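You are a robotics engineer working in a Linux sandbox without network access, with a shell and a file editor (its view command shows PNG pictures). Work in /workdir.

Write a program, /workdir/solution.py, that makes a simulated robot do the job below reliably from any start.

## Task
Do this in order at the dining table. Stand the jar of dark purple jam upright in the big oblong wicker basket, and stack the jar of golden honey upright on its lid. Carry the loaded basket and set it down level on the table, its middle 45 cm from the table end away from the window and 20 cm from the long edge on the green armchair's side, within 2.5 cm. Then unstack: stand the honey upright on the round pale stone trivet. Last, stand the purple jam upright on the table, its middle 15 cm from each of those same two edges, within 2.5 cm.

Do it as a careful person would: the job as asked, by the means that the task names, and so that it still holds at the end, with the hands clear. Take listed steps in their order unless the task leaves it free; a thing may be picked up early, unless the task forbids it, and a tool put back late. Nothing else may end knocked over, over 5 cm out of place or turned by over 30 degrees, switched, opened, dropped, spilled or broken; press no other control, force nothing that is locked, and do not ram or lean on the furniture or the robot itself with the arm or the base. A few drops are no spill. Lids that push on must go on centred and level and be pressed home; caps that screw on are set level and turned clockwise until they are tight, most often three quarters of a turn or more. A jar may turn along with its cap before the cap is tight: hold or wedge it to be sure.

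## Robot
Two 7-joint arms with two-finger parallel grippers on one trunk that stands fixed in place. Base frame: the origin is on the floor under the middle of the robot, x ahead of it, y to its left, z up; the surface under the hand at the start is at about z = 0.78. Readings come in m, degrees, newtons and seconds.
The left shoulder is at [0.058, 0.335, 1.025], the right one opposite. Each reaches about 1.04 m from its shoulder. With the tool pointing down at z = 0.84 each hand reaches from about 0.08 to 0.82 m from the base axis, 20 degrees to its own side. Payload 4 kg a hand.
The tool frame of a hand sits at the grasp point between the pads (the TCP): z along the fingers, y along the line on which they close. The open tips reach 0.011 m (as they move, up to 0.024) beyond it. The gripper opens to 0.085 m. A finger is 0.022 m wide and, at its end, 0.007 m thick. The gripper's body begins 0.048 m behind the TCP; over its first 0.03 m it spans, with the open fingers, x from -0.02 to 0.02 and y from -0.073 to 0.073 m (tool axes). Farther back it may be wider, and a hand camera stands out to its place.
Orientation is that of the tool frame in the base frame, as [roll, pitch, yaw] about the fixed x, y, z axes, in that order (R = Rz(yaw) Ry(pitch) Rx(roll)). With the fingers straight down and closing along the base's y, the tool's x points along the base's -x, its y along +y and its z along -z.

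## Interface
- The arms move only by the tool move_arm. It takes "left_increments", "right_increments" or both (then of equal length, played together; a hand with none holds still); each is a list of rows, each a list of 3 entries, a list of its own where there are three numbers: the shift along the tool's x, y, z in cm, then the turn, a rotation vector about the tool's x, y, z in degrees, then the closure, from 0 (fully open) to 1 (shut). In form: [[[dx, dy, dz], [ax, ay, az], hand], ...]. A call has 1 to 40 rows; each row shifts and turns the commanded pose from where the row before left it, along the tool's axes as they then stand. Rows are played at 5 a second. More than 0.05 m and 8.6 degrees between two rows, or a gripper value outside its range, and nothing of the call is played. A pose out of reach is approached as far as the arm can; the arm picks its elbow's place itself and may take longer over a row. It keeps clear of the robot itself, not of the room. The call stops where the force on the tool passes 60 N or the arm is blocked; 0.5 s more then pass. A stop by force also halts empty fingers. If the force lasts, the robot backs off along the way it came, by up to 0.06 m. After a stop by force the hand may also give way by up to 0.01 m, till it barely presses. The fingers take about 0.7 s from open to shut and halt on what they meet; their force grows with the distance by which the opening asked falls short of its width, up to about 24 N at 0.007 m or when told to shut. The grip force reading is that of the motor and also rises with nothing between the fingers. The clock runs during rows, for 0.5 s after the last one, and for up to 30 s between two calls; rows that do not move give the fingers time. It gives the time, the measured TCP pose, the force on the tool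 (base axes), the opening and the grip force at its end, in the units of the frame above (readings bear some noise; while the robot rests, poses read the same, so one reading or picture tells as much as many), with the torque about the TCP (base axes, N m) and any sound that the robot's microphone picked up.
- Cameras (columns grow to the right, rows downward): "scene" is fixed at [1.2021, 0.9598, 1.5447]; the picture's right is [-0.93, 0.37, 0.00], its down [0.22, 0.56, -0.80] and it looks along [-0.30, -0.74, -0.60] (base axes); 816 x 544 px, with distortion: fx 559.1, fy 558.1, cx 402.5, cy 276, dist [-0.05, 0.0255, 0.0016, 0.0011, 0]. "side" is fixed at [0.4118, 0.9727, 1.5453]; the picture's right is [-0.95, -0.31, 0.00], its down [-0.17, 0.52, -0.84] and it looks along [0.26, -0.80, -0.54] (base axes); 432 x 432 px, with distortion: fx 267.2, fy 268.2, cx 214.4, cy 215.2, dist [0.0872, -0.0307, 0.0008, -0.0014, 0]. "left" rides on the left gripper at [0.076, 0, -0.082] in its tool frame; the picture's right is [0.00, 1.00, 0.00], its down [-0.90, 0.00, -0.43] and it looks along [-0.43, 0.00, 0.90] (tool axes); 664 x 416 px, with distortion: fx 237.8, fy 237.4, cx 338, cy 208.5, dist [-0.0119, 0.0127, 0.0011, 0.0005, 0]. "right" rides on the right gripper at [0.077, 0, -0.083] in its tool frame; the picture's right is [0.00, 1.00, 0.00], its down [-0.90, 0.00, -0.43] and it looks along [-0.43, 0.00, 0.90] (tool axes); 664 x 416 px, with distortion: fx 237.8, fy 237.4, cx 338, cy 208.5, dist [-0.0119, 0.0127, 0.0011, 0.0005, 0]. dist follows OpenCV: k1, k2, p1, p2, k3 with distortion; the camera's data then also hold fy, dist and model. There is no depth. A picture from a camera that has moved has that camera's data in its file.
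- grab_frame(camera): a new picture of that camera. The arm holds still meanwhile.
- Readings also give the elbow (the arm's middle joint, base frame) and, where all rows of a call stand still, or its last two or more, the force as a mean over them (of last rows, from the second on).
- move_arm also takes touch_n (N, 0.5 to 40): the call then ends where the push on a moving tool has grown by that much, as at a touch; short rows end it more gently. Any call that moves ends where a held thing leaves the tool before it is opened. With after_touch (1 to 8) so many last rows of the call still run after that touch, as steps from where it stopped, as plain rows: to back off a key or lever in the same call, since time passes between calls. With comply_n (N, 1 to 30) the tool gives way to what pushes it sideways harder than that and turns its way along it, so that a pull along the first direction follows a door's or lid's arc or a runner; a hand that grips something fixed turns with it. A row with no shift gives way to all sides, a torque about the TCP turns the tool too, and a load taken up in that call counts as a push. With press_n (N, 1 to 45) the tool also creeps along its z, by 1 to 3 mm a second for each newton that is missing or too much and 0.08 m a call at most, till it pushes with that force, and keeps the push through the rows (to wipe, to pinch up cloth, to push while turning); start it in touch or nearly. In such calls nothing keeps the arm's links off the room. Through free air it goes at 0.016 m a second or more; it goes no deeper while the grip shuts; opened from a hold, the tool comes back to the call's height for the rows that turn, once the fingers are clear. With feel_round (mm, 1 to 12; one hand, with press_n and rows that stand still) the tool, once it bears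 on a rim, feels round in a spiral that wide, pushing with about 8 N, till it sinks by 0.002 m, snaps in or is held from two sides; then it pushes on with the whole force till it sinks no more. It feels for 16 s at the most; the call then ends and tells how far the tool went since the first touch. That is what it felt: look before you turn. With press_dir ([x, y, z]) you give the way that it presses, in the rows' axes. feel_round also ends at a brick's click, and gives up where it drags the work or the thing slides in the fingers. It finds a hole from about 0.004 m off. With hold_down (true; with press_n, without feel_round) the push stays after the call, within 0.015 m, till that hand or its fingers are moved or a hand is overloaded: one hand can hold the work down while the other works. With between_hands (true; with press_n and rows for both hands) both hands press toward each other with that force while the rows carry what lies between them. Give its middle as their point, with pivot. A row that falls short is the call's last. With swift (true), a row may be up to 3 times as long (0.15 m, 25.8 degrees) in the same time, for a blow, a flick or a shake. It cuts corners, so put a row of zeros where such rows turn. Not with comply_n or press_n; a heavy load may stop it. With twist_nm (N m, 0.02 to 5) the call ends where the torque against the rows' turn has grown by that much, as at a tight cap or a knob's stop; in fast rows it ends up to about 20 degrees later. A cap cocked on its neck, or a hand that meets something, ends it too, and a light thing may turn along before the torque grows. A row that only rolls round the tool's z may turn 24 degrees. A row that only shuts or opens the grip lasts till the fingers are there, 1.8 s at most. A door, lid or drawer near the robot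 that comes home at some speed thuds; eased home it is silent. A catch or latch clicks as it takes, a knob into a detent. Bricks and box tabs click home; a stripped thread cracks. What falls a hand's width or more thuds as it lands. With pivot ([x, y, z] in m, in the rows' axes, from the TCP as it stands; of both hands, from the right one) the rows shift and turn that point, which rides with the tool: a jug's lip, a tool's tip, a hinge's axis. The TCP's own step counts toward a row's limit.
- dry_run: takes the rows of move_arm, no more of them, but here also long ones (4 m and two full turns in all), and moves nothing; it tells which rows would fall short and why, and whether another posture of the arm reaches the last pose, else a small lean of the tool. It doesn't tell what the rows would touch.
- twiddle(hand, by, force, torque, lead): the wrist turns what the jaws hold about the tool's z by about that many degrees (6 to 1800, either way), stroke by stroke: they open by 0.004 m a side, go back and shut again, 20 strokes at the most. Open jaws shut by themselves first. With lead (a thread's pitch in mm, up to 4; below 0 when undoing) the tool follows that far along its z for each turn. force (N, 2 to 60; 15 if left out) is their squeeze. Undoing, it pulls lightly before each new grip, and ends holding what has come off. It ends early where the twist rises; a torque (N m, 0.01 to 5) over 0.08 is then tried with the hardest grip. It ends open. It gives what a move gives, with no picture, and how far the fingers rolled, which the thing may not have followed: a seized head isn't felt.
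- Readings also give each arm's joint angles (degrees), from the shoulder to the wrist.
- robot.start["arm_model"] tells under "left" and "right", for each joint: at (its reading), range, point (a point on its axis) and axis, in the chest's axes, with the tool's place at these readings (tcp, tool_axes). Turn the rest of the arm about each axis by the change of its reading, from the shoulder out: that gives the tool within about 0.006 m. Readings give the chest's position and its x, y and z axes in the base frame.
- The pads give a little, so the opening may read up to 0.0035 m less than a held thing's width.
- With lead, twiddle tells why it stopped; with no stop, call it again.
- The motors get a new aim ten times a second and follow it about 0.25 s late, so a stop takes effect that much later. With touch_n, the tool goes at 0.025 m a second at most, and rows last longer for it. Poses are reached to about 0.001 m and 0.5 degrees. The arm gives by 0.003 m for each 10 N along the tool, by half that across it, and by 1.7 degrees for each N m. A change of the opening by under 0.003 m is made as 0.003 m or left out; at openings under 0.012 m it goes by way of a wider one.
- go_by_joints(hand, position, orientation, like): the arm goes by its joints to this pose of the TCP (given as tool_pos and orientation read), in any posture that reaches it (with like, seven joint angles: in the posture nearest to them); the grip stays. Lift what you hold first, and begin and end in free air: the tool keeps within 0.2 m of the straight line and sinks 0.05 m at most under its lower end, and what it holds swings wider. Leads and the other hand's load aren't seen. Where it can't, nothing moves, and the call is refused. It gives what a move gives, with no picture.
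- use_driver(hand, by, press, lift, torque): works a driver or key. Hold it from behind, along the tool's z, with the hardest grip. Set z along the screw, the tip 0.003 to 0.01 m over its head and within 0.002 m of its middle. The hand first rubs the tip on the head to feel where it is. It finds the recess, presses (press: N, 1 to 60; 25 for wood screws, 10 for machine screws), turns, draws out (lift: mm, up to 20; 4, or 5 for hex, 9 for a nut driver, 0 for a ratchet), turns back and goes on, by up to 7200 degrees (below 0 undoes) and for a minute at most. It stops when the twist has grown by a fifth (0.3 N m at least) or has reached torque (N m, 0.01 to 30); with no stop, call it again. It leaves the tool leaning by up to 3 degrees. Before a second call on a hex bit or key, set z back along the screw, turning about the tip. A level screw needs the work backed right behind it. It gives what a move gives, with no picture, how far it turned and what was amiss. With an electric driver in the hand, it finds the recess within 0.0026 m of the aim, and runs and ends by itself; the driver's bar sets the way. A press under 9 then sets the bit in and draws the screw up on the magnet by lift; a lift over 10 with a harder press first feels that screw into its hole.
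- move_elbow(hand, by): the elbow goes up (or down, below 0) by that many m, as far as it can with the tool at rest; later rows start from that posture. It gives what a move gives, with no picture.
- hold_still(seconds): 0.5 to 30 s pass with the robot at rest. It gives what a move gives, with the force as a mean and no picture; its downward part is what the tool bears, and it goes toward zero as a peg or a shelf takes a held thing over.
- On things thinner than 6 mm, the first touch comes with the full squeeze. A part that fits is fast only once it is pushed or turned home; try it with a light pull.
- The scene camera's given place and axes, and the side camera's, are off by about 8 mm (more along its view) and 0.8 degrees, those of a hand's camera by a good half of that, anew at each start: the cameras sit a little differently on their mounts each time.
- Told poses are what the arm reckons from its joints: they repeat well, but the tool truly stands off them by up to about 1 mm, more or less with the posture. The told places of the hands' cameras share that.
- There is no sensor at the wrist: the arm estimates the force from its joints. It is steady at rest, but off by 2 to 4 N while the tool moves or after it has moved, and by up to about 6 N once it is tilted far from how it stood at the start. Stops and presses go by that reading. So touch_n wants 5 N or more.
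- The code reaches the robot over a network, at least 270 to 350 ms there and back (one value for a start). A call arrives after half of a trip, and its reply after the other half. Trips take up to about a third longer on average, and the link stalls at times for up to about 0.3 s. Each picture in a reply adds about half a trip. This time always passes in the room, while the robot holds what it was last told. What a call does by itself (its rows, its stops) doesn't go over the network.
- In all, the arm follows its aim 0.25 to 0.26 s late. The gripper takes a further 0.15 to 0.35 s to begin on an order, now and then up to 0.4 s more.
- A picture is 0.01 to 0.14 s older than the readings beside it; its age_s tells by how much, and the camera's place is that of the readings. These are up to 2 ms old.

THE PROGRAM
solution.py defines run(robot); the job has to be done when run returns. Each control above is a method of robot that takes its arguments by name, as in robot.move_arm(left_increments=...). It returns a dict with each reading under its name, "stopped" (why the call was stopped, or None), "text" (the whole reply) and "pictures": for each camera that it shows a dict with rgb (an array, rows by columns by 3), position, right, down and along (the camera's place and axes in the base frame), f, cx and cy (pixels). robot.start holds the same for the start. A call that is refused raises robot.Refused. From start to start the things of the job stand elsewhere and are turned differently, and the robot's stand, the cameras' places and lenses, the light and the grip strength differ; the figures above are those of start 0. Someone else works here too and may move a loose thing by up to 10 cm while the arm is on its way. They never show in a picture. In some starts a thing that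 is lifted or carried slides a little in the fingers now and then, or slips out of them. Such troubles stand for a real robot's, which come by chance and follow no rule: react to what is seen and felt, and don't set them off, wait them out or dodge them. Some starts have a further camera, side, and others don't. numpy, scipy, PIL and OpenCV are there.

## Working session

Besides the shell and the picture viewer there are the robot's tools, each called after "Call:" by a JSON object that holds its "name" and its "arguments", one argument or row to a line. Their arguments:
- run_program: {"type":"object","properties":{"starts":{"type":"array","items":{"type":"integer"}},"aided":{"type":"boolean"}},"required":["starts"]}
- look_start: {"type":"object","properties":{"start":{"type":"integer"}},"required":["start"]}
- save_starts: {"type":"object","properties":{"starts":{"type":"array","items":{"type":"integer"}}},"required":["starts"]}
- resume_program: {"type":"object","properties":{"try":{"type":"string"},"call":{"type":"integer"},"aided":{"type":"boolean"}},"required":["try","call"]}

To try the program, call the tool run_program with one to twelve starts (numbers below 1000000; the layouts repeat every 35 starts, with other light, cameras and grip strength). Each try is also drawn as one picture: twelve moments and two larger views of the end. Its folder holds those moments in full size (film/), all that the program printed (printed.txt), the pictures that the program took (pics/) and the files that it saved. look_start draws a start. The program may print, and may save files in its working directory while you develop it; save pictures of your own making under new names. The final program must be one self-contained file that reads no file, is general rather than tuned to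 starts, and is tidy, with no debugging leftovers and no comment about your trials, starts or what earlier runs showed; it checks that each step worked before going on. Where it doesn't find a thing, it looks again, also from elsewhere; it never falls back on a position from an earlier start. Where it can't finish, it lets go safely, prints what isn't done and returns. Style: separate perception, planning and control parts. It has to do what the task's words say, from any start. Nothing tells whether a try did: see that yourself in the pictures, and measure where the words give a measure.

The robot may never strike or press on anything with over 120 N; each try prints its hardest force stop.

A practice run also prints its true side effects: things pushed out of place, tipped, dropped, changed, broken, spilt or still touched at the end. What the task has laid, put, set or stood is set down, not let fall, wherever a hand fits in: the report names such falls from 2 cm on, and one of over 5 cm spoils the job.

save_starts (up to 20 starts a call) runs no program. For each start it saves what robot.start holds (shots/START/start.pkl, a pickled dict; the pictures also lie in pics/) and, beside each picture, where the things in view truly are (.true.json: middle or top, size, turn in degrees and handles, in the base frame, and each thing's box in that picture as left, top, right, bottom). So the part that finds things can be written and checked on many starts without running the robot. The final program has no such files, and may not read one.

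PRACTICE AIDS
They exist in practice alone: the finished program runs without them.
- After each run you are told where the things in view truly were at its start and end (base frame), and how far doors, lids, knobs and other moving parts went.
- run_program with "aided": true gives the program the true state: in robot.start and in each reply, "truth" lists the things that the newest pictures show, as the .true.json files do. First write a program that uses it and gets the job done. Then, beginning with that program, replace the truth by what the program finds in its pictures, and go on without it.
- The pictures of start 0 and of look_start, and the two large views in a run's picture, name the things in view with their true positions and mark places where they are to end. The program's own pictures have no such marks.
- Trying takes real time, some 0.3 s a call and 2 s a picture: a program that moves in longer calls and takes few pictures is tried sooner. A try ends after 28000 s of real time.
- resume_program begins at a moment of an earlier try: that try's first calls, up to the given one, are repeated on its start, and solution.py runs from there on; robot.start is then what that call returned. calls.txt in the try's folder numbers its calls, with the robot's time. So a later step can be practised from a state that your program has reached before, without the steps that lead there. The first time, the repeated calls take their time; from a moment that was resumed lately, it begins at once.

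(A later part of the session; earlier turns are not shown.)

```bash
cd /workdir; ls; ls dev src 2>/dev/null; ls dev/src; cat dev/mk.sh; wc -l dev/src/* src/* 2>/dev/null
```

```text
__pycache__
dev
pics
runs
shots
solution.py
src
start0
tmp
dev:
data.py
grid.py
m1.py
m2.py
mk.sh
mont.py
p1.py
p10.py
p11.py
p12.py
p13.py
p14.py
p15.py
p16.py
p17.py
p2.py
p3.py
p4.py
p5.py
p6.py
p7.py
p8.py
p9.py
q1.py
q2.py
q3.py
summ.py
t1.py
t2.py
t3.py
t4.py
t5.py
util.py

src:
a_head.py
b_see.py
c_plan.py
d_control.py
x_exp.py
x_spy.py
x_truth.py
cd /workdir/src; cat a_head.py b_see.py c_plan.py d_control.py $@ > ../solution.py; python -m py_compile ../solution.py && wc -l ../solution.py
  201 src/a_head.py
  412 src/b_see.py
  349 src/c_plan.py
  349 src/d_control.py
   11 src/x_exp.py
   71 src/x_spy.py
   27 src/x_truth.py
 1420 totalls: cannot access 'dev/src': No such file or directory
```

```bash
cd /workdir; cat src/a_head.py src/b_see.py
```

```text
"""Stack two jars in a wicker basket, carry the basket, and unstack the jars.

The file has four parts: shared geometry, perception (hand cameras), planning
(reach and clearance) and control (arm motion and the steps of the job).
Lengths are in metres and angles in degrees, in the robot's base frame.
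"""
from copy import copy
from dataclasses import dataclass, field, replace
from functools import cached_property
from itertools import combinations

import cv2
import numpy as np
from scipy import ndimage
from scipy.optimize import least_squares, minimize
from scipy.spatial.transform import Rotation

# ----------------------------------------------------------------------------
# The things, the job's measures, and shared geometry
# ----------------------------------------------------------------------------

HANDS = ("left", "right")
JARS = ("jam", "honey")
UP = np.array([0.0, 0.0, 1.0])

OPEN_GAP = 0.085
CAMERA_ON_TOOL = np.array([0.076, 0.0, -0.082])

TABLE_Z = 0.78
JAR_HEIGHT, JAR_RADIUS = 0.094, 0.035
TRIVET_HEIGHT, TRIVET_RADIUS = 0.019, 0.09
BASKET_HEIGHT, BASKET_FLOOR, BASKET_WALL = 0.13, 0.008, 0.012
BASKET_RIM = np.array([0.18, 0.125])     # half length and half width, outside
BASKET_FOOT = np.array([0.165, 0.11])
BASKET_CORNER = 0.025
RIM_Z = TABLE_Z + BASKET_HEIGHT
JAR_MASS, LOADED_BASKET_MASS = 0.55, 1.74        # kg

BASKET_SPOT = (0.45, 0.20)               # from the table's end and its long edge
JAM_SPOT = (0.15, 0.15)


class Setback(Exception):
    """A step did not go as planned; the scene has to be looked at afresh."""


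def heading(angle):
    """Horizontal unit vector(s) at this angle from the base's x axis."""
    angle = np.radians(angle)
    return np.stack([np.cos(angle), np.sin(angle)], axis=-1)


def turned(xy, angle):
    """Horizontal vector(s) turned anticlockwise."""
    xy, (cos, sin) = np.asarray(xy), np.moveaxis(heading(angle), -1, 0)
    return np.stack([cos * xy[..., 0] - sin * xy[..., 1],
                     sin * xy[..., 0] + cos * xy[..., 1]], axis=-1)


def bearing(xy):
    xy = np.asarray(xy)
    return np.degrees(np.arctan2(xy[..., 1], xy[..., 0]))


def wrapped(angle, period=360.0):
    return (angle + period / 2) % period - period / 2


def length(vectors):
    return np.linalg.norm(vectors, axis=-1)


def at_height(xy, z):
    xy = np.asarray(xy, float)
    return np.concatenate([xy, np.broadcast_to(z, xy.shape[:-1])[..., None]], axis=-1)


def outside_oblong(xy, half, corner=BASKET_CORNER):
    """Signed distance from an oblong with round corners, centred on the origin."""
    over = np.abs(xy) - (half - corner)
    return length(np.maximum(over, 0)) + np.minimum(over.max(axis=-1), 0) - corner


def make_pose(point, azimuth, lean, roll=0.0):
    """Tool pose(s) as [x, y, z, azimuth, lean, roll].

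    With no lean and no roll the fingers point down and the camera is on the
    side of the azimuth. A lean swings the fingertips toward the azimuth; a roll
    then tips the whole hand sideways, about that horizontal direction.
    """
    return np.stack(np.broadcast_arrays(*np.moveaxis(np.asarray(point, float), -1, 0),
                                        azimuth, lean, roll), axis=-1)


def tool_axes(pose):
    """Rotation matrix (columns: the tool's x, y, z) of pose(s)."""
    angles = pose[..., [3, 5, 4]].reshape(-1, 3) * [1, 1, -1]
    matrices = Rotation.from_euler("ZXY", angles, degrees=True).as_matrix() * [1, -1, -1]
    return matrices.reshape(pose.shape[:-1] + (3, 3))


def shifted(pose, shift):
    pose = np.array(pose, float)
    pose[..., :3] += shift
    return pose


def backed(pose, distance):
    """The pose drawn back along the fingers."""
    return shifted(pose, -distance * tool_axes(pose)[..., 2])


def raised(pose, z):
    """The pose lifted straight up to at least this height."""
    pose = np.array(pose, float)
    pose[..., 2] = np.maximum(pose[..., 2], z)
    return pose


@dataclass(frozen=True)
class Placement:
    """A frame on the table top: the basket's middle or the table's corner."""
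    xy: np.ndarray
    yaw: float

    def to_base(self, local):
        return self.xy + turned(local, self.yaw)

    def to_local(self, xy):
        return turned(np.asarray(xy) - self.xy, -self.yaw)


@dataclass
class World:
    """Where the things are believed to be. Jars are given by their foot's middle."""
    table: Placement = None
    basket: Placement = None
    trivet: np.ndarray = None
    jars: dict = field(default_factory=dict)

    def spot(self, from_edges):
        """The point at these distances from the table's end and its long edge."""
        return self.table.to_base([from_edges[0], -from_edges[1]])

    def seat(self, support):
        """Where a jar's foot goes on the named support."""
        if support == "basket":
            return at_height(self.basket.xy, TABLE_Z + BASKET_FLOOR)
        if support == "trivet":
            return at_height(self.trivet, TABLE_Z + TRIVET_HEIGHT)
        if support == "table":
            return at_height(self.spot(JAM_SPOT), TABLE_Z)
        return self.jars[support] + JAR_HEIGHT * UP

    def in_basket(self, point):
        return outside_oblong(self.basket.to_local(point[:2]), BASKET_FOOT) < 0

    def ground(self, point):
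        """The point dropped onto the basket's floor, the trivet or the table."""
        if self.in_basket(point):
            return at_height(point[:2], TABLE_Z + BASKET_FLOOR)
        return at_height(point[:2], TABLE_Z + TRIVET_HEIGHT * (length(point[:2] - self.trivet) < TRIVET_RADIUS))

    def to_wall(self, points):
        """Signed distance of the points from the basket's wall."""
        share = np.clip((points[..., 2:] - TABLE_Z) / BASKET_HEIGHT, 0, 1)
        half = BASKET_FOOT + share * (BASKET_RIM - BASKET_FOOT) - BASKET_WALL / 2
        aside = outside_oblong(self.basket.to_local(points[..., :2]), half)
        above = np.maximum(points[..., 2] - RIM_Z + BASKET_WALL / 2, 0)
        return np.hypot(aside, above) - BASKET_WALL / 2

    def to_jars(self, points):
        """Signed distance of the points from the nearest jar."""
        nearest = np.full(points.shape[:-1], np.inf)
        for foot in self.jars.values():
            aside = length(points[..., :2] - foot[:2]) - JAR_RADIUS
            above = np.abs(points[..., 2] - foot[2] - JAR_HEIGHT / 2) - JAR_HEIGHT / 2
            outside = np.hypot(np.maximum(aside, 0), np.maximum(above, 0))
            nearest = np.minimum(nearest, outside + np.minimum(np.maximum(aside, above), 0))
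        return nearest

    def hides(self, points, eye):
        """Which of the points lie behind a jar or the basket's wall, seen from the eye."""
        way = eye - points
        span = length(way)[..., None]
        steps = np.arange(0.012, 0.3, 0.012).reshape((-1,) + (1,) * points.ndim)
        sight = points + way * np.minimum(steps / span, 1)
        distance = self.to_jars(sight) if self.basket is None else np.minimum(self.to_jars(sight), self.to_wall(sight))
        return distance.min(axis=0) < 0.003

    def without(self, thing):
        return replace(self, basket=None if thing == "basket" else self.basket,
                       jars={jar: foot for jar, foot in self.jars.items() if jar != thing})

    def with_basket_at(self, place):
        """The world after the basket has been moved with all that stands in it."""
        jars = {jar: at_height(place.to_base(self.basket.to_local(foot[:2])), foot[2])
                if self.in_basket(foot) else foot for jar, foot in self.jars.items()}
        return replace(self, basket=place, jars=jars)


# ----------------------------------------------------------------------------
# Perception: pictures and their geometry
# ----------------------------------------------------------------------------

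CAMERA_AXES_ON_TOOL = np.array([[0.0, 1.0, 0.0], [-0.902, 0.0, -0.431], [-0.431, 0.0, 0.902]])
TABLE_AREA = ((0.05, -0.65), (1.25, 0.6))
FRAME_Z = TABLE_Z - 0.015    # the table's frame steps down to its outer edge
SIGHT = 0.85             # pictures are too coarse beyond this distance


def ramp(values, zero, one):
    return np.clip((values - zero) / (one - zero), 0, 1)


class Grid:
    """A square-celled map of a horizontal plane; rows run along x, columns along y."""

    def __init__(self, low, high, cell):
        self.low, self.cell = np.array(low, float), cell
        axes = [np.arange(start, stop, cell) for start, stop in zip(low, high)]
        self.xy = np.stack(np.meshgrid(*axes, indexing="ij"), axis=-1)

    def place(self, row_and_column):
        return self.low + self.cell * np.asarray(row_and_column)


@dataclass(eq=False)
class Camera:
    """What is learnt about a hand's camera: how it sits, and how it renders white."""
    mount: np.ndarray = field(default_factory=lambda: np.zeros(6))
    white: np.ndarray = field(default_factory=lambda: np.array([0.06, 0.0]))


class View:
    """A hand camera's picture, with the camera's pose corrected for its mount."""

    def __init__(self, picture, camera, gap):
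        self.camera = camera
        self.told_position = np.array(picture["position"], float)
        self.told_axes = Rotation.from_matrix([picture[axis] for axis in ("right", "down", "along")]).as_matrix()
        self.focal = np.array([picture["f"], picture.get("fy", picture["f"])])
        self.centre = np.array([picture["cx"], picture["cy"]])
        self.distortion = np.array(picture.get("dist", np.zeros(5)), float)
        self.rgb = np.asarray(picture["rgb"], np.float32)
        logs = np.log(cv2.GaussianBlur(self.rgb, (0, 0), 0.8) + 4)
        self.hue = logs[..., :2] - logs[..., 1:]         # red over green, and green over blue
        self.clear = np.ones(self.rgb.shape[:2], np.float32)
        self.obstacles = None
        self.mask_gripper(gap)

    def past(self, world):
        """The same view, trusted only where the world's basket and jars are not in the way."""
        view = copy(self)
        view.colours, view.obstacles = self.colours, world
        return view

    def pose(self, mount=None):
        """The camera's place and its axes (rows); a mount is a turn and a shift in those axes."""
        mount = self.camera.mount if mount is None else mount
        return (self.told_position + mount[3:] @ self.told_axes,
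                Rotation.from_rotvec(mount[:3]).as_matrix() @ self.told_axes)

    @property
    def position(self):
        return self.pose()[0]

    def rays(self, points):
        """Points of the base frame in the camera's frame."""
        position, axes = self.pose()
        return (points - position) @ axes.T

    def read(self, image, points):
        """The image's values where the points appear, and how far each can be trusted (0 to 1)."""
        rays = self.rays(points)
        flat = np.clip(rays[..., :2] / np.maximum(rays[..., 2:], 1e-6), -3, 3)
        k1, k2, p1, p2, k3 = self.distortion
        square = np.sum(flat ** 2, axis=-1, keepdims=True)
        stretch = 1 + square * (k1 + square * (k2 + square * k3)) + 2 * (flat @ [p2, p1])[..., None]
        pixels = (flat * stretch + square * [p2, p1]) * self.focal + self.centre
        values, clear = (ndimage.map_coordinates(layer, [pixels[..., 1], pixels[..., 0]], order=1)
                         for layer in (image, self.clear))
        clear *= (square[..., 0] < 4) & (rays[..., 2] > 0.01) & (length(rays) < SIGHT)
        if self.obstacles:
            clear[clear > 0] *= ~self.obstacles.hides(points[clear > 0], self.position)
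        return values, clear

    def mask_gripper(self, gap):
        inner, tip = gap / 2, 0.011 + 0.013 * (1 - (gap / OPEN_GAP) ** 2)
        finger = [(0.012, inner, tip), (0.012, inner + 0.008, tip),
                  (0.012, inner, tip - 0.04), (0.012, inner + 0.022, tip - 0.04)]
        link = [(0.015, inner, tip - 0.042), (0.015, inner + 0.022, tip - 0.042),
                (0.02, inner - 0.018, -0.065), (0.02, 0.073, -0.06)]
        palm = [(0.03, 0.0, -0.058), (0.03, 0.016, -0.058), (0.03, 0.0, -0.07), (0.03, 0.03, -0.07)]
        for part in (finger, link, palm):
            for side in (-1, 1):
                corners = np.concatenate([np.array(part) * [face, side, 1] for face in (-1, 1)])
                rays = (corners - CAMERA_ON_TOOL) @ CAMERA_AXES_ON_TOOL.T
                pixels = rays[:, :2] / np.maximum(rays[:, 2:], 0.01) * self.focal + self.centre
                outline = cv2.convexHull(np.round(pixels).astype(np.int32))
                cv2.fillConvexPoly(self.clear, outline, 0)
                cv2.polylines(self.clear, [outline], True, 0, 12)

    @cached_property
    def colours(self):
        """For each material, how much each pixel looks like it (0 to 1)."""
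        red, yellow = np.moveaxis(self.hue - self.camera.white, -1, 0)
        bright = cv2.GaussianBlur(self.rgb[..., 0], (0, 0), 1.0)
        return {
            "gold": ramp(yellow - 2.4 * red, 0.08, 0.25) * ramp(yellow, 0.2, 0.4) * ramp(red, -0.12, -0.04),
            "wicker": (ramp(red, 0.05, 0.12) * ramp(yellow, 0.1, 0.2) * ramp(yellow, 0.62, 0.5)
                       * ramp(yellow - red, -0.02, 0.05) * ramp(bright, 190, 150)),
            "stone": (ramp(np.hypot(red - 0.02, yellow - 0.07), 0.2, 0.1) * ramp(yellow - red, -0.06, 0.0)
                      * ramp(bright, 30, 55)),
            "red wood": ramp(red - yellow, 0.12, 0.36) * ramp(bright, 25, 55),
        }


# ----------------------------------------------------------------------------
# Perception: calibrating the cameras on the table cloth
# ----------------------------------------------------------------------------

def local_contrast(image, clear):
    """The image as an 8-bit pattern, free of its brightness and shading."""
    def blurred(values):
        return ndimage.gaussian_filter(values * clear, 8) / (ndimage.gaussian_filter(clear, 8) + 1e-6)

    detail = (image - blurred(image)) * clear
    return np.clip(128 + 50 * detail / np.sqrt(blurred(detail ** 2) + 25), 0, 255).astype(np.uint8)


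def cloth_matches(views):
    """For pairs of views, the camera-frame rays that show the same spots of the table top."""
    def track(one, other, spots):
        return cv2.calcOpticalFlowPyrLK(one, other, spots, None, winSize=(21, 21), maxLevel=2)

    grid, maps, matches = Grid(*TABLE_AREA, 0.002), [], []
    for view in views:
        grey, clear = view.read(view.rgb.mean(axis=2), at_height(grid.xy, TABLE_Z))
        maps.append((view, local_contrast(grey, clear), ndimage.minimum_filter(clear, 21) > 0.9))
    for (first, one, one_clear), (second, other, other_clear) in combinations(maps, 2):
        spots = cv2.goodFeaturesToTrack(one, 120, 0.05, 12, mask=np.uint8(one_clear & other_clear), blockSize=7)
        if spots is not None:
            found, _, misfit = track(one, other, spots)
            good = (length(track(other, one, found)[0] - spots) < 0.5) & (misfit < 22) & (length(found - spots) < 12)
            matches.append([(view, view.rays(at_height(grid.place(cells[good][:, ::-1]), TABLE_Z)))
                            for view, cells in ((first, spots), (second, found))])
    return matches


def calibrate_mounts(views, cameras):
    """Find how each camera sits on its hand, so that all views agree about the table top."""
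    spread = np.tile([0.008] * 3 + [0.005] * 3, len(cameras))

    def on_table(view, rays, mounts):
        position, axes = view.pose(mounts.reshape(-1, 6)[cameras.index(view.camera)])
        rays = rays @ axes
        return position[:2] + rays[:, :2] * (TABLE_Z - position[2]) / rays[:, 2:]

    def disagreement(mounts):
        gaps = [(on_table(*one, mounts) - on_table(*other, mounts)).ravel() / 0.001 for one, other in matches]
        return np.concatenate(gaps + [mounts / spread])

    for _ in range(2):
        matches = cloth_matches(views)
        fit = least_squares(disagreement, np.concatenate([camera.mount for camera in cameras]),
                            x_scale=spread, loss="cauchy")
        for camera, mount in zip(cameras, fit.x.reshape(-1, 6)):
            camera.mount = mount


def calibrate_white(views, camera):
    """Take the camera's colour cast from the bright, nearly colourless parts of its pictures."""
    hues = [view.hue[(length(view.hue - 0.05) < 0.16) & (view.rgb.max(axis=2) < 245) & (view.clear > 0)
                     & (view.rgb[..., 1] > np.percentile(view.rgb[..., 1], 85))]
            for view in views if view.camera is camera]
    if sum(map(len, hues)) > 500:
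        camera.white = np.median(np.concatenate(hues), axis=0)


def calibrate(views, cameras):
    calibrate_mounts(views, cameras)
    for camera in cameras:
        calibrate_white(views, camera)


# ----------------------------------------------------------------------------
# Perception: finding the things
# ----------------------------------------------------------------------------

@dataclass
class Sighting:
    """A shape at a place: the middle of its top, its yaw, and the evidence for it."""
    top: np.ndarray
    yaw: float
    contrast: float      # mean contrast along the part of the outline that is in sight
    seen: float          # that part, in whole outlines, summed over the views
    firmness: float      # the contrast that pins it down in its least certain direction

    @property
    def sure(self):
        return self.contrast > 0.42 and self.firmness > 0.12


class Shape:
    """An upright body of one material, whose outline is an oblong with round corners."""

    def __init__(self, material, half, corner, height, band, taper=0.0):
        self.material, self.half, self.corner = material, np.array(half), corner
        self.height, self.band, self.taper = height, band, taper
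        self.round = bool(np.all(self.half == corner))
        normals = heading(np.arange(0.5, 361.0))
        points = np.sign(normals) * (self.half - corner) + corner * normals
        run = np.concatenate([[0], np.cumsum(length(np.diff(points, axis=0)))])
        steps = np.linspace(0, run[-1], 64 if self.round else 160, endpoint=False)
        self.points, self.normals = (np.stack([np.interp(steps, run, column) for column in values.T], axis=-1)
                                     for values in (points, normals))

    def edge_contrast(self, view, top, yaw, band):
        """Along the silhouette: how much more like the material it is inside than outside, and the trust."""
        points, normals = top[:2] + turned(self.points, yaw), turned(self.normals, yaw)
        camera = view.position
        facing = (np.sum((camera[:2] - points) * normals, axis=-1) * self.height
                  > (camera[2] - top[2]) * self.taper)
        offsets = band * np.array([-1.0, -0.5, 0.5, 1.0])[:, None] - self.taper * facing
        values, clear = view.read(view.colours[self.material],
                                  at_height(points + offsets[..., None] * normals, top[2] - self.height * facing))
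        return values[:2].mean(axis=0) - values[2:].mean(axis=0), clear.min(axis=0)

    def match(self, views, top, yaw, band):
        """How well the pictures bear out the shape at this place."""
        contrast, clear = np.moveaxis([self.edge_contrast(view, top, yaw, band) for view in views], 1, 0)
        support = np.sum(contrast * clear, axis=0) / len(self.points)
        seen = clear.sum() / len(self.points)
        firmness = 2 * np.linalg.eigvalsh(self.normals.T @ (support[:, None] * self.normals))[0]
        return Sighting(top, yaw, support.sum() / (seen + 0.05), seen, firmness)

    def candidates(self, views, area, z, count):
        """The places (middle of the top, yaw) in the area that look most like the shape."""
        cell = self.half.min() / 12
        reach = length(self.half) + 4 * self.band
        grid = Grid(np.array(area[0]) - reach, np.array(area[1]) + reach, cell)
        values, clear = np.moveaxis([view.read(view.colours[self.material], at_height(grid.xy, z)) for view in views], 1, 0)
        likeness = (np.sum((2 * values - 1) * clear, axis=0) / (clear.sum(axis=0) + 0.5)).astype(np.float32)
        cells = int(reach / cell)
        offsets = cell * (np.moveaxis(np.indices((2 * cells + 1,) * 2), 0, -1) - cells)
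        yaws, scores = np.arange(0.0, 1.0 if self.round else 180.0, 5.0), []
        for yaw in yaws:
            distance = outside_oblong(turned(offsets, -yaw), self.half, self.corner)
            inside, around = distance < 0, (distance > 0) & (distance < 4 * self.band)
            scores.append(cv2.filter2D(likeness, -1, inside / inside.sum() - 0.5 * around / around.sum()))
        best = np.max(scores, axis=0)[cells:-cells, cells:-cells]
        peaks = np.argwhere(best == ndimage.maximum_filter(best, 13))
        peaks = peaks[np.argsort(-best[tuple(peaks.T)])[:count]] + cells
        return [(at_height(grid.place(peak), z), yaws[np.argmax(scores, axis=0)[tuple(peak)]]) for peak in peaks]

    def fit(self, views, top, yaw=0.0, free_height=False):
        """The nearby place at which the outline matches the pictures best."""
        free = np.diag([1, 1, free_height, (not self.round) * 57.3 / length(self.half)])
        free = free[free.any(axis=1)]
        place = np.append(top, yaw)
        for band in self.band * np.array([3.0, 1.0]):
            def misfit(steps):
                trial = place + band * steps @ free
                return 0.003 * steps @ steps - self.match(views, trial[:3], trial[3], band).contrast

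            simplex = np.vstack([np.zeros(len(free)), np.eye(len(free))]) - 0.25
            steps = minimize(misfit, simplex[0], method="Nelder-Mead",
                             options={"initial_simplex": simplex, "xatol": 0.02, "fatol": 1e-3}).x
            place = place + band * steps @ free
        return self.match(views, place[:3], place[3], self.band)

    def search(self, views, area, z, count=3, free_height=False):
        """The distinct, sure sightings of the shape in the area, the clearest first."""
        fits = [self.fit(views, *candidate, free_height) for candidate in self.candidates(views, area, z, count)]
        found = []
        for fit in sorted(fits, key=lambda fit: -fit.contrast):
            if fit.sure and abs(fit.top[2] - z) < 0.025 and all(length(fit.top - other.top) > self.corner for other in found):
                found.append(fit)
        return found


LID = Shape("gold", (0.03, 0.03), 0.03, 0.005, 0.003)
TRIVET = Shape("stone", (TRIVET_RADIUS,) * 2, TRIVET_RADIUS, 0.003, 0.005)
BASKET = Shape("wicker", BASKET_RIM - 0.002, 0.033, BASKET_HEIGHT - 0.012, 0.005, taper=0.015)
LID_OVER_FOOT = (JAR_HEIGHT - 0.002) * UP        # these outlines lie just under the rounded tops
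TRIVET_EDGE_Z = TABLE_Z + TRIVET_HEIGHT - 0.004
BASKET_EDGE_Z = RIM_Z - 0.003


def find_table(views):
    """The table's corner between its near end and its left edge, from its red wooden frame."""
    grid, yaws = Grid(*TABLE_AREA, 0.002), np.arange(-12.0, 12.1, 0.25)
    points = at_height(grid.xy, FRAME_Z)
    readings = [view.read(view.colours["red wood"], points) for view in views]
    edges = []
    for outward, along, across in ((180.0, np.linspace(-0.2, 0.2, 60), np.arange(-0.45, -0.07, 0.001)),
                                   (90.0, np.linspace(-0.8, -0.3, 60), np.arange(0.05, 0.58, 0.001))):
        weights = [clear * np.exp(-((view.position[:2] - grid.xy) @ heading(outward) / 0.12) ** 2)
                   for view, (_, clear) in zip(views, readings)]
        wood = sum(weight * values for weight, (values, _) in zip(weights, readings)) / (sum(weights) + 1e-3)
        lines = turned(np.stack(np.meshgrid(across, along), axis=-1), outward + yaws[:, None, None])
        profiles = ndimage.map_coordinates(wood, np.moveaxis((lines - grid.low) / grid.cell, -1, 0), order=1).mean(axis=1)
        steps = -ndimage.gaussian_filter1d(profiles, 3, order=1) * 3 * np.sqrt(2 * np.pi)
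        edges.append((steps.max(axis=1), across[steps.argmax(axis=1)]))
    (end_step, end), (side_step, side) = edges
    best = np.argmax(end_step + side_step)
    if min(end_step[best], side_step[best]) < 0.15:
        raise Setback("the table's edges are not in sight")
    return Placement(turned([-end[best], side[best]], yaws[best]), yaws[best])


def clearest(sightings, name):
    if not sightings:
        raise Setback(f"the {name} is not in sight")
    return sightings[0]


def glow(views, world, jar):
    """How much more red than blue a jar's contents look from the side: high for honey."""
    foot, samples = world.jars[jar], []
    for view in views:
        to_camera = view.position - foot
        if length(to_camera[:2]) > 0.42 * to_camera[2]:
            angles, heights = np.meshgrid(np.linspace(-40, 40, 15), np.linspace(0.035, 0.07, 12))
            glass = foot + at_height(JAR_RADIUS * heading(bearing(to_camera) + angles), heights)
            values, clear = view.past(world.without(jar)).read(np.sum(view.hue - view.camera.white, axis=2), glass)
            samples.extend(values[clear > 0.99])
    return np.median(samples) if len(samples) > 60 else np.nan


def name_jars(views, world, feet, earlier):
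    """Tell two jars apart: by where they stood earlier or, failing that, by their contents."""
    one, other = (replace(world, jars=dict(zip(JARS, order))) for order in (feet, feet[::-1]))
    if earlier:
        strays = [sum(min(length(naming.jars[jar] - earlier.jars[jar]), 0.12) for jar in JARS) for naming in (one, other)]
        if abs(strays[0] - strays[1]) > 0.08:
            return one if strays[0] < strays[1] else other
    lead = glow(views, one, "honey") - glow(views, one, "jam")
    if not abs(lead) > 0.15:
        raise Setback("the jam cannot be told from the honey")
    return one if lead > 0 else other


def find_all(views, earlier):
    """The whole scene, from views taken high over the table; earlier is what was known, or None."""
    table = earlier.table if earlier else find_table(views)
    area = (table.xy + [0.03, -0.8], table.xy + [0.95, 0.0])
    basket = clearest(BASKET.search(views, area, BASKET_EDGE_Z), "basket")
    world = World(table, Placement(basket.top[:2], wrapped(basket.yaw, 180)))

    def feet_at(z):
        lids = LID.search([view.past(world) for view in views], area, z + LID_OVER_FOOT[2], 4, free_height=True)
        return [lid.top - LID_OVER_FOOT for lid in lids]

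    feet = feet_at(TABLE_Z + BASKET_FLOOR)
    stacked = len(feet) < 2
    if stacked:
        upper = clearest(feet_at(TABLE_Z + BASKET_FLOOR + JAR_HEIGHT), "second jar")
        world.jars = {"jam": upper - JAR_HEIGHT * UP, "honey": upper}
    else:
        world = name_jars(views, world, feet[:2], earlier)
    world.trivet = clearest(TRIVET.search([view.past(world) for view in views], area, TRIVET_EDGE_Z), "trivet").top[:2]
    world.jars = {jar: world.ground(foot) for jar, foot in world.jars.items()}
    if stacked:
        world.jars["honey"] = world.seat("jam")
    return world


def around(point, reach=0.13):
    return point[:2] - reach, point[:2] + reach


def refind_lid(views, others, top, name):
    """The lid nearest to where it was that is not another jar's."""
    lids = [lid.top for lid in LID.search(views, around(top), top[2]) if others.to_jars(lid.top) > 0.02]
    return clearest(sorted(lids, key=lambda lid: length(lid - top)), name)


def refind_outline(shape, views, top, yaw, name):
    """A big thing's place; a close view shows only part of it, so only clear evidence moves it."""
    known = shape.match(views, top, yaw, 2 * shape.band)
    for found in shape.search(views, around(top), top[2]):
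        turn = wrapped(found.yaw - yaw, 180)
        moved = length(found.top - top) > 0.008 or abs(turn) > 3
        if moved and shape.match(views, found.top, found.yaw, 2 * shape.band).contrast > known.contrast + 0.05:
            return Placement(found.top[:2], yaw + turn)
    if known.seen > 0.2 and known.contrast < 0.25:
        raise Setback(f"the {name} is not where it was")
    return Placement(top[:2], yaw)


def refind(views, world, thing):
    """The world with one thing's place brought up to date from close views; it may have been slid some way."""
    others = world.without(thing)
    views = [view.past(others) for view in views]
    if thing in JARS:
        lid = refind_lid(views, others, world.jars[thing] + LID_OVER_FOOT, thing)
        return replace(world, jars={**world.jars, thing: lid - LID_OVER_FOOT})
    if thing == "basket":
        top = at_height(world.basket.xy, BASKET_EDGE_Z)
        return world.with_basket_at(refind_outline(BASKET, views, top, world.basket.yaw, thing))
    if thing == "trivet":
        return replace(world, trivet=refind_outline(TRIVET, views, at_height(world.trivet, TRIVET_EDGE_Z), 0.0, thing).xy)
    return world


def held_foot(view, foot):
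    """The foot of the jar in the hand, which may have slid in the fingers."""
    lid = LID.fit([view], foot + LID_OVER_FOOT, free_height=True)
    return lid.top - LID_OVER_FOOT if lid.contrast > 0.6 else foot
```

```bash
cd /workdir; cat src/c_plan.py
```

```text
# ----------------------------------------------------------------------------
# Planning: reach and clearance
# ----------------------------------------------------------------------------

TRAVEL_Z = 1.08          # an empty hand swings over everything at this height
STAND_OFF = 0.085        # a hand takes its last look from this far behind a grip
JAR_GRIP = JAR_HEIGHT - 0.024            # height of the grip over a jar's foot
JAR_TRAVEL_Z = RIM_Z + 0.025 + JAR_GRIP  # a held jar passes over the basket's rim
RIM_GRIP_Z = RIM_Z - 0.02
RIM_GRIP_HALF = BASKET_RIM - 0.008       # the wall's middle at the height of the grip
RIM_GRIP_GAP = 0.05
WALL_FLARE = 6.0
CARRY_LIFT = 0.04
BASKET_LEEWAY = 0.016    # the basket may be set this far off its spot to leave the trivet free
TRIVET_LEEWAY = 0.046    # the honey may stand this far off the trivet's middle to spare the arm
PARKS = {"left": make_pose([0.40, 0.58, 1.18], -60.0, 35.0),
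         "right": make_pose([0.40, -0.58, 1.18], 60.0, 35.0)}


def penalty(margin, comfortable):
    """0 for a comfortable margin, rising to 1 as it is used up, then infinite."""
    return np.where(margin < 0, np.inf, np.clip(1 - margin / comfortable, 0, 1) ** 2)


def hand_spheres(gap):
    """Spheres (x, y, z, radius in the tool frame) that cover a hand; fingers first."""
    fingers = [(0, side * (gap / 2 + 0.005), z, 0.011)
               for side in (-1, 1) for z in (0.004, -0.014, -0.032)]
    links = [sphere for side in (-1, 1) for sphere in (
        (0, side * (gap / 2 + 0.011), -0.06, 0.02), (0, side * 0.03, -0.085, 0.026),
        (0.06, side * 0.025, -0.16, 0.028))]
    body = [(0, 0, -0.068, 0.02), (0, 0, -0.11, 0.04), (-0.04, 0, -0.115, 0.027),
            (0.082, 0, -0.095, 0.026), (0, 0, -0.16, 0.042), (0, 0, -0.21, 0.045),
            (0, 0, -0.26, 0.048), (0, 0, -0.31, 0.05)]
    return np.array(fingers + links + body)


FINGER_SPHERES = 6


def placed_spheres(poses, spheres):
    """Centres of tool-frame spheres in the base frame, one set for each pose."""
    return poses[..., None, :3] + spheres[:, :3] @ np.swapaxes(tool_axes(poses), -1, -2)


def hand_clearance(poses, world, gap, on_rim=False):
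    """Least distance from the hand to the things; a hand on the rim may touch it."""
    spheres = hand_spheres(gap)
    points = placed_spheres(poses, spheres)
    wall = world.to_wall(points)
    if on_rim:
        wall[..., :FINGER_SPHERES] = np.inf
        wall += 0.01
    distances = [wall, world.to_jars(points), points[..., 2] - TABLE_Z + 0.01]
    return (np.min(distances, axis=0) - spheres[:, 3]).min(axis=-1)


class ArmModel:
    """An arm as shoulder, raised elbow and wrist: enough to judge reach, load and room."""

    MASSES = (2.03, 1.98, 1.06)      # kg, lumped at the elbow, the wrist and the tool
    SHOULDER_HOLDS = 3.6             # kg m

    def __init__(self, start, hand):
        model = start["arm_model"][hand]
        to_base = lambda point: np.array(start["chest position"]) + np.array(point)
        self.shoulder, elbow, wrist = (to_base(model["point"][joint]) for joint in (1, 3, 5))
        self.upper_arm = length(elbow - self.shoulder)
        self.forearm = length(wrist - elbow)
        self.wrist_to_tool = length(to_base(model["tcp"]) - wrist)
        self.elbow_side = UP + [0, 0.2 * np.sign(self.shoulder[1]), 0]
        self.turn_sense = np.sign(model["axis"][0][2])
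        self.missed = []             # poses that the real arm turned out not to reach

    def bearing_to(self, point):
        return bearing(np.asarray(point)[..., :2] - self.shoulder[:2])

    def unwound(self, azimuth, point):
        """The azimuth as the wrist's last joint can take it at this point."""
        return self.bearing_to(point) + wrapped(azimuth - self.bearing_to(point))

    def elbow_and_wrist(self, poses):
        wrist = backed(poses, self.wrist_to_tool)[..., :3]
        span = length(wrist - self.shoulder)[..., None]
        along = (wrist - self.shoulder) / span
        out = self.elbow_side - (along @ self.elbow_side)[..., None] * along
        run = (self.upper_arm ** 2 - self.forearm ** 2 + span ** 2) / (2 * span)
        rise = np.sqrt(np.maximum(self.upper_arm ** 2 - run ** 2, 0))
        return self.shoulder + run * along + rise * out / length(out)[..., None], wrist

    def posture(self, pose):
        """Rough joint angles for the pose with the elbow up and no joint wound round."""
        elbow, wrist = self.elbow_and_wrist(pose)
        toward = self.bearing_to(wrist)
        slope = lambda link: np.degrees(np.arctan2(link[:2] @ heading(toward), link[2])) % 360
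        upper_arm = wrapped(slope(elbow - self.shoulder))
        forearm, hand = slope(wrist - elbow), slope(pose[:3] - wrist)
        return [float(angle) for angle in (self.turn_sense * toward, upper_arm, 0, forearm - upper_arm, 0,
                                           hand - forearm, self.turn_sense * (pose[3] - toward))]

    def strain(self, poses, load):
        """How near the poses come to the arm's limits with this load (kg); infinite beyond them."""
        elbow, wrist = self.elbow_and_wrist(poses)
        span = length(wrist - self.shoulder)
        forearm = (wrist - elbow) / length(wrist - elbow)[..., None]
        bend = np.degrees(np.arccos(np.clip(np.sum(forearm * tool_axes(poses)[..., 2], axis=-1), -1, 1)))
        twist = np.abs(poses[..., 3] - self.bearing_to(wrist))
        masses = zip(np.add(self.MASSES, [0, 0, load]), (elbow, wrist, poses))
        moment = length(sum(mass * (point[..., :2] - self.shoulder[:2]) for mass, point in masses))
        misses = sum(length((poses - miss) / [0.08, 0.08, 0.08, 25, 15, 15]) < 1 for miss in self.missed)
        return (penalty(self.upper_arm + self.forearm - 0.01 - span, 0.045) + penalty(span - 0.265, 0.07)
                + penalty(length(wrist[..., :2] - self.shoulder[:2]) - 0.12, 0.12)
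                + penalty(111 - bend, 15) + 0.3 * penalty(bend, 30) + penalty(155 - twist, 50)
                + 4 * penalty(self.SHOULDER_HOLDS - moment, 0.25) + 3 * misses)

    def spheres(self, poses, gap):
        """Centres and radii of spheres that cover the hand and the forearm."""
        hand = hand_spheres(gap)
        elbow, wrist = self.elbow_and_wrist(poses)
        shares = np.linspace(0.15, 1, 6)[:, None]
        forearm = wrist[..., None, :] + shares * (elbow - wrist)[..., None, :]
        return (np.concatenate([placed_spheres(poses, hand), forearm], axis=-2),
                np.concatenate([hand[:, 3], np.full(len(shares), 0.055)]))


# ----------------------------------------------------------------------------
# Planning: grips, the carry, and the order of the steps
# ----------------------------------------------------------------------------

STEPS = (("jam", "basket"), ("honey", "jam"), ("basket", "table"), ("honey", "trivet"), ("jam", "table"))
CARRY_STEP = STEPS.index(("basket", "table"))
SEAT_TOLERANCE = {"basket": 0.03, "jam": 0.012, "trivet": TRIVET_RADIUS - JAR_RADIUS, "table": 0.015}
BASKET_TOLERANCE = 0.021


def over(grip):
    """The pose over a grip on a jar at which the jar clears the basket's rim."""
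    return raised(shifted(grip, 0.02 * UP), JAR_TRAVEL_Z)


def peek_pose(place):
    """A pose from which the camera sees a jar's seat past the jar in the hand."""
    back = 0.03 + 0.0026 * np.maximum(place[..., 4:5], 0)
    return raised(shifted(place, at_height(-back * heading(place[..., 3]), 0.04)), JAR_TRAVEL_Z)


def between(start, goal, share):
    """The basket's place(s) part of the way from start to goal."""
    share = np.asarray(share)
    return Placement(start.xy + share[..., None] * (goal.xy - start.xy),
                     start.yaw + share * (goal.yaw - start.yaw))


@dataclass
class JarPlan:
    """How one hand moves a jar: its grip poses at the pick and at the seat."""
    cost: float
    jar: str
    hand: str
    pick: np.ndarray
    place: np.ndarray
    open_gap, held_gaps = OPEN_GAP, (0.058, 0.074)

    def grips(self, world):
        return {self.hand: make_pose(world.jars[self.jar] + JAR_GRIP * UP, *self.pick[3:])}

    def routes(self, world):
        pick = self.grips(world)[self.hand]
        return {self.hand: [pick, over(pick), peek_pose(self.place), over(self.place), self.place]}


@dataclass
class RimHold:
    """A hand's hold on the basket's wall, in the basket's own frame."""
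    xy: np.ndarray
    azimuth: float
    lean: float
    roll: float

    def pose(self, basket, lift=0.0):
        return make_pose(at_height(basket.to_base(self.xy), RIM_GRIP_Z + lift),
                         basket.yaw + self.azimuth, self.lean, self.roll)


@dataclass
class CarryPlan:
    """Where the basket goes, and each hand's hold on it."""
    cost: float
    goal: Placement
    holds: dict
    open_gap, held_gaps = RIM_GRIP_GAP, (0.003, 0.02)

    def grips(self, world):
        return {hand: hold.pose(world.basket) for hand, hold in self.holds.items()}

    def routes(self, world):
        way = between(world.basket, self.goal, np.linspace(0, 1, 7))
        return {hand: [hold.pose(world.basket), *hold.pose(way, CARRY_LIFT), hold.pose(self.goal)]
                for hand, hold in self.holds.items()}


def room_to_trivet(basket, trivet):
    return outside_oblong(basket.to_local(trivet), BASKET_FOOT) - TRIVET_RADIUS


def off_trivet(basket, trivet, distance):
    """The basket's place shifted straight away from the trivet."""
    local = basket.to_local(trivet)
    away = -np.sign(local) * np.maximum(np.abs(local) - BASKET_FOOT + BASKET_CORNER, 1e-6)
    return Placement(basket.to_base(distance * away / length(away)), basket.yaw)


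class Planner:
    """Chooses hands, grips and the basket's final turn by reach and clearance."""

    LEANS = np.arange(0.0, 66.0, 5.0)
    AZIMUTHS = np.concatenate([np.arange(-140.0, -30.0, 15.0), np.arange(-25.0, 26.0, 5.0), np.arange(35.0, 141.0, 15.0)])
    TRIVET_OFFSETS = np.vstack([np.zeros(2)] + [share * TRIVET_LEEWAY * heading(np.linspace(120, 240, count))
                                                for share, count in ((0.35, 3), (0.7, 5), (1.0, 7))])

    def __init__(self, start):
        self.arms = {hand: ArmModel(start, hand) for hand in HANDS}

    def grip_costs(self, hand, world, grips, placing):
        """How hard it is for the arm to come to these grips on a jar, and to leave them."""
        arm = self.arms[hand]
        costs = arm.strain(grips, JAR_MASS)
        reached = np.isfinite(costs)
        if reached.any():
            grips = grips[reached]
            near = backed(grips, STAND_OFF)
            passed = [grips, near, raised(near, TRAVEL_Z), over(grips)] + [peek_pose(grips)] * placing
            touchy = [backed(grips, distance) for distance in np.linspace(0, STAND_OFF, 4)] + [(grips + over(grips)) / 2]
            clearance = hand_clearance(np.array(touchy), world, OPEN_GAP).min(axis=0)
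            costs[reached] = arm.strain(np.array(passed), JAR_MASS).max(axis=0) + 2 * penalty(clearance - 0.002, 0.025)
        return costs

    def jar_grips(self, hand, world, foot, leans, placing, offsets=np.zeros((1, 2))):
        """For each lean, the best grip on a jar at foot (or at one of the offsets from it), and its cost."""
        toward = self.arms[hand].bearing_to(foot)
        points = foot + at_height(turned(offsets, toward), JAR_GRIP)
        grips = make_pose(points[:, None], toward + self.AZIMUTHS, leans[:, None, None])
        costs = (self.grip_costs(hand, world, grips, placing) + 0.3 * (self.AZIMUTHS / 90) ** 2
                 + (length(offsets)[:, None] / TRIVET_LEEWAY) ** 2).reshape(len(leans), -1)
        return grips.reshape(len(leans), -1, 6)[np.arange(len(leans)), costs.argmin(axis=1)], costs.min(axis=1)

    def jar_places(self, hand, world, support, leans):
        """For each lean, the best grip pose that stands a jar on the support, and its cost."""
        offsets = self.TRIVET_OFFSETS if support == "trivet" else np.zeros((1, 2))
        return self.jar_grips(hand, world, world.seat(support), leans, True, offsets)

    def plan_jar(self, world, jar, support):
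        """The easiest way to move the jar upright onto the support, or None."""
        others, plans = world.without(jar), []
        for hand in HANDS:
            picks, pick_cost = self.jar_grips(hand, others, world.jars[jar], self.LEANS, False)
            places, place_cost = self.jar_places(hand, others, support, self.LEANS)
            cost = pick_cost + place_cost + 0.2 * ((self.LEANS - 20) / 25) ** 2
            best = cost.argmin()
            plans.append(JarPlan(cost[best], jar, hand, picks[best], places[best]))
        plan = min(plans, key=lambda plan: plan.cost)
        return plan if np.isfinite(plan.cost) else None

    def plan_place(self, world, plan, support):
        """The grip pose that stands a jar, held as planned, on the support as it now is; or None."""
        places, cost = self.jar_places(plan.hand, world.without(plan.jar), support, plan.pick[4:5])
        return places[0] if np.isfinite(cost[0]) else None

    def rim_holds(self, hand, world, goal, xy, outward):
        """The best few ways for a hand to hold the wall at xy all the way to goal."""
        arm, start = self.arms[hand], world.basket
        sides, leans = (grid.ravel() for grid in np.meshgrid([-1.0, 1.0], np.arange(-30.0, 41.0, 10.0)))
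        halfway = between(start, goal, 0.5)
        azimuths = arm.unwound(halfway.yaw + outward + 90 * sides, halfway.to_base(xy)) - halfway.yaw
        holds = RimHold(xy, azimuths[:, None], leans[:, None], WALL_FLARE * sides[:, None])
        way = holds.pose(between(start, goal, np.linspace(0, 1, 5)), CARRY_LIFT)
        ends = shifted(way[:, [0, -1]], -CARRY_LIFT * UP)
        poses = np.concatenate([way, ends, raised(backed(ends, STAND_OFF), TRAVEL_Z)], axis=1)
        clearance = hand_clearance(np.array([ends[:, 0], backed(ends[:, 0], STAND_OFF / 2)]),
                                   world, RIM_GRIP_GAP, on_rim=True).min(axis=0)
        cost = arm.strain(poses, LOADED_BASKET_MASS / 2).max(axis=1) + penalty(clearance - 0.004, 0.016) + 0.1 * ((leans - 10) / 30) ** 2
        return [(cost[k], RimHold(xy, azimuths[k], leans[k], WALL_FLARE * sides[k]), poses[k])
                for k in np.argsort(cost)[:4] if np.isfinite(cost[k])]

    def arms_apart(self, left_poses, right_poses, gap):
        left, left_radii = self.arms["left"].spheres(left_poses, gap)
        right, right_radii = self.arms["right"].spheres(right_poses, gap)
        return (length(left[..., :, None, :] - right[..., None, :, :]) - left_radii[:, None] - right_radii).min()

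    def plan_carry_to(self, world, goal):
        """The best two-handed hold, at opposite points of the rim, or None."""
        stations = [(np.array([along, RIM_GRIP_HALF[1]]), 90.0) for along in np.linspace(-0.12, 0.12, 9)]
        stations += [(np.array([RIM_GRIP_HALF[0], across]), 0.0) for across in np.linspace(-0.06, 0.06, 3)]
        stations += [(-xy, outward + 180) for xy, outward in stations]
        best = CarryPlan(np.inf, goal, {})
        for xy, outward in stations:
            if turned(xy, (world.basket.yaw + goal.yaw) / 2)[1] < 0.03:
                continue
            rights = self.rim_holds("right", world, goal, -xy, outward + 180)
            for left_cost, left, left_poses in self.rim_holds("left", world, goal, xy, outward):
                for right_cost, right, right_poses in rights:
                    cost = left_cost + right_cost
                    if cost < best.cost:
                        cost += 2 * penalty(self.arms_apart(left_poses, right_poses, RIM_GRIP_GAP) - 0.03, 0.06)
                    if cost < best.cost:
                        best = CarryPlan(float(cost), goal, {"left": left, "right": right})
        return best if best.holds else None

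    def basket_goals(self, world):
        """Places at or near the spot that leave the trivet free, with their costs; cheapest first."""
        goals, shifts = [], np.linspace(0, BASKET_LEEWAY, 9)
        for turn in np.arange(-90.0, 91.0, 7.5):
            exact = Placement(world.spot(BASKET_SPOT), world.basket.yaw + turn)
            room = room_to_trivet(exact, world.trivet) + shifts
            costs = 2 * penalty(room - 0.003, 0.017) + 2 * (shifts / BASKET_LEEWAY) ** 2 + 0.6 * abs(turn) / 90
            for choice in {costs.argmin(), max(costs.argmin(), 5)}:
                goals.append((costs[choice], off_trivet(exact, world.trivet, shifts[choice])))
        return sorted(goals, key=lambda entry: entry[0])

    def unstacking_cost(self, world):
        if not world.in_basket(world.jars["honey"]):
            return 0.0
        plan = self.plan_jar(world, "honey", "trivet")
        return plan.cost if plan else np.inf

    def plan_carry(self, world):
        """The easiest carry after which the honey can be stood on the trivet, or None."""
        best = CarryPlan(np.inf, world.basket, {})
        for cost, goal in self.basket_goals(world):
            if cost < best.cost:
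                cost += self.unstacking_cost(world.with_basket_at(goal))
            carry = self.plan_carry_to(world, goal) if cost < best.cost else None
            if carry and cost + carry.cost < best.cost:
                best = replace(carry, cost=cost + carry.cost)
        return best if best.holds else None

    def next_step(self, world, carried):
        """The index of the first step that is still to do; stacking is over once the basket has been carried."""
        def stands(jar, support):
            return length(world.jars[jar] - world.seat(support)) < SEAT_TOLERANCE[support]

        stacked = stands("honey", "jam") and world.in_basket(world.jars["jam"])
        on_spot = (length(world.basket.xy - world.spot(BASKET_SPOT)) < BASKET_TOLERANCE
                   and room_to_trivet(world.basket, world.trivet) > -0.006)
        done = [carried or stacked or stands("jam", "basket"), carried or stacked,
                on_spot and np.isfinite(self.unstacking_cost(world)), stands("honey", "trivet"), stands("jam", "table")]
        return (done + [False]).index(False)
```

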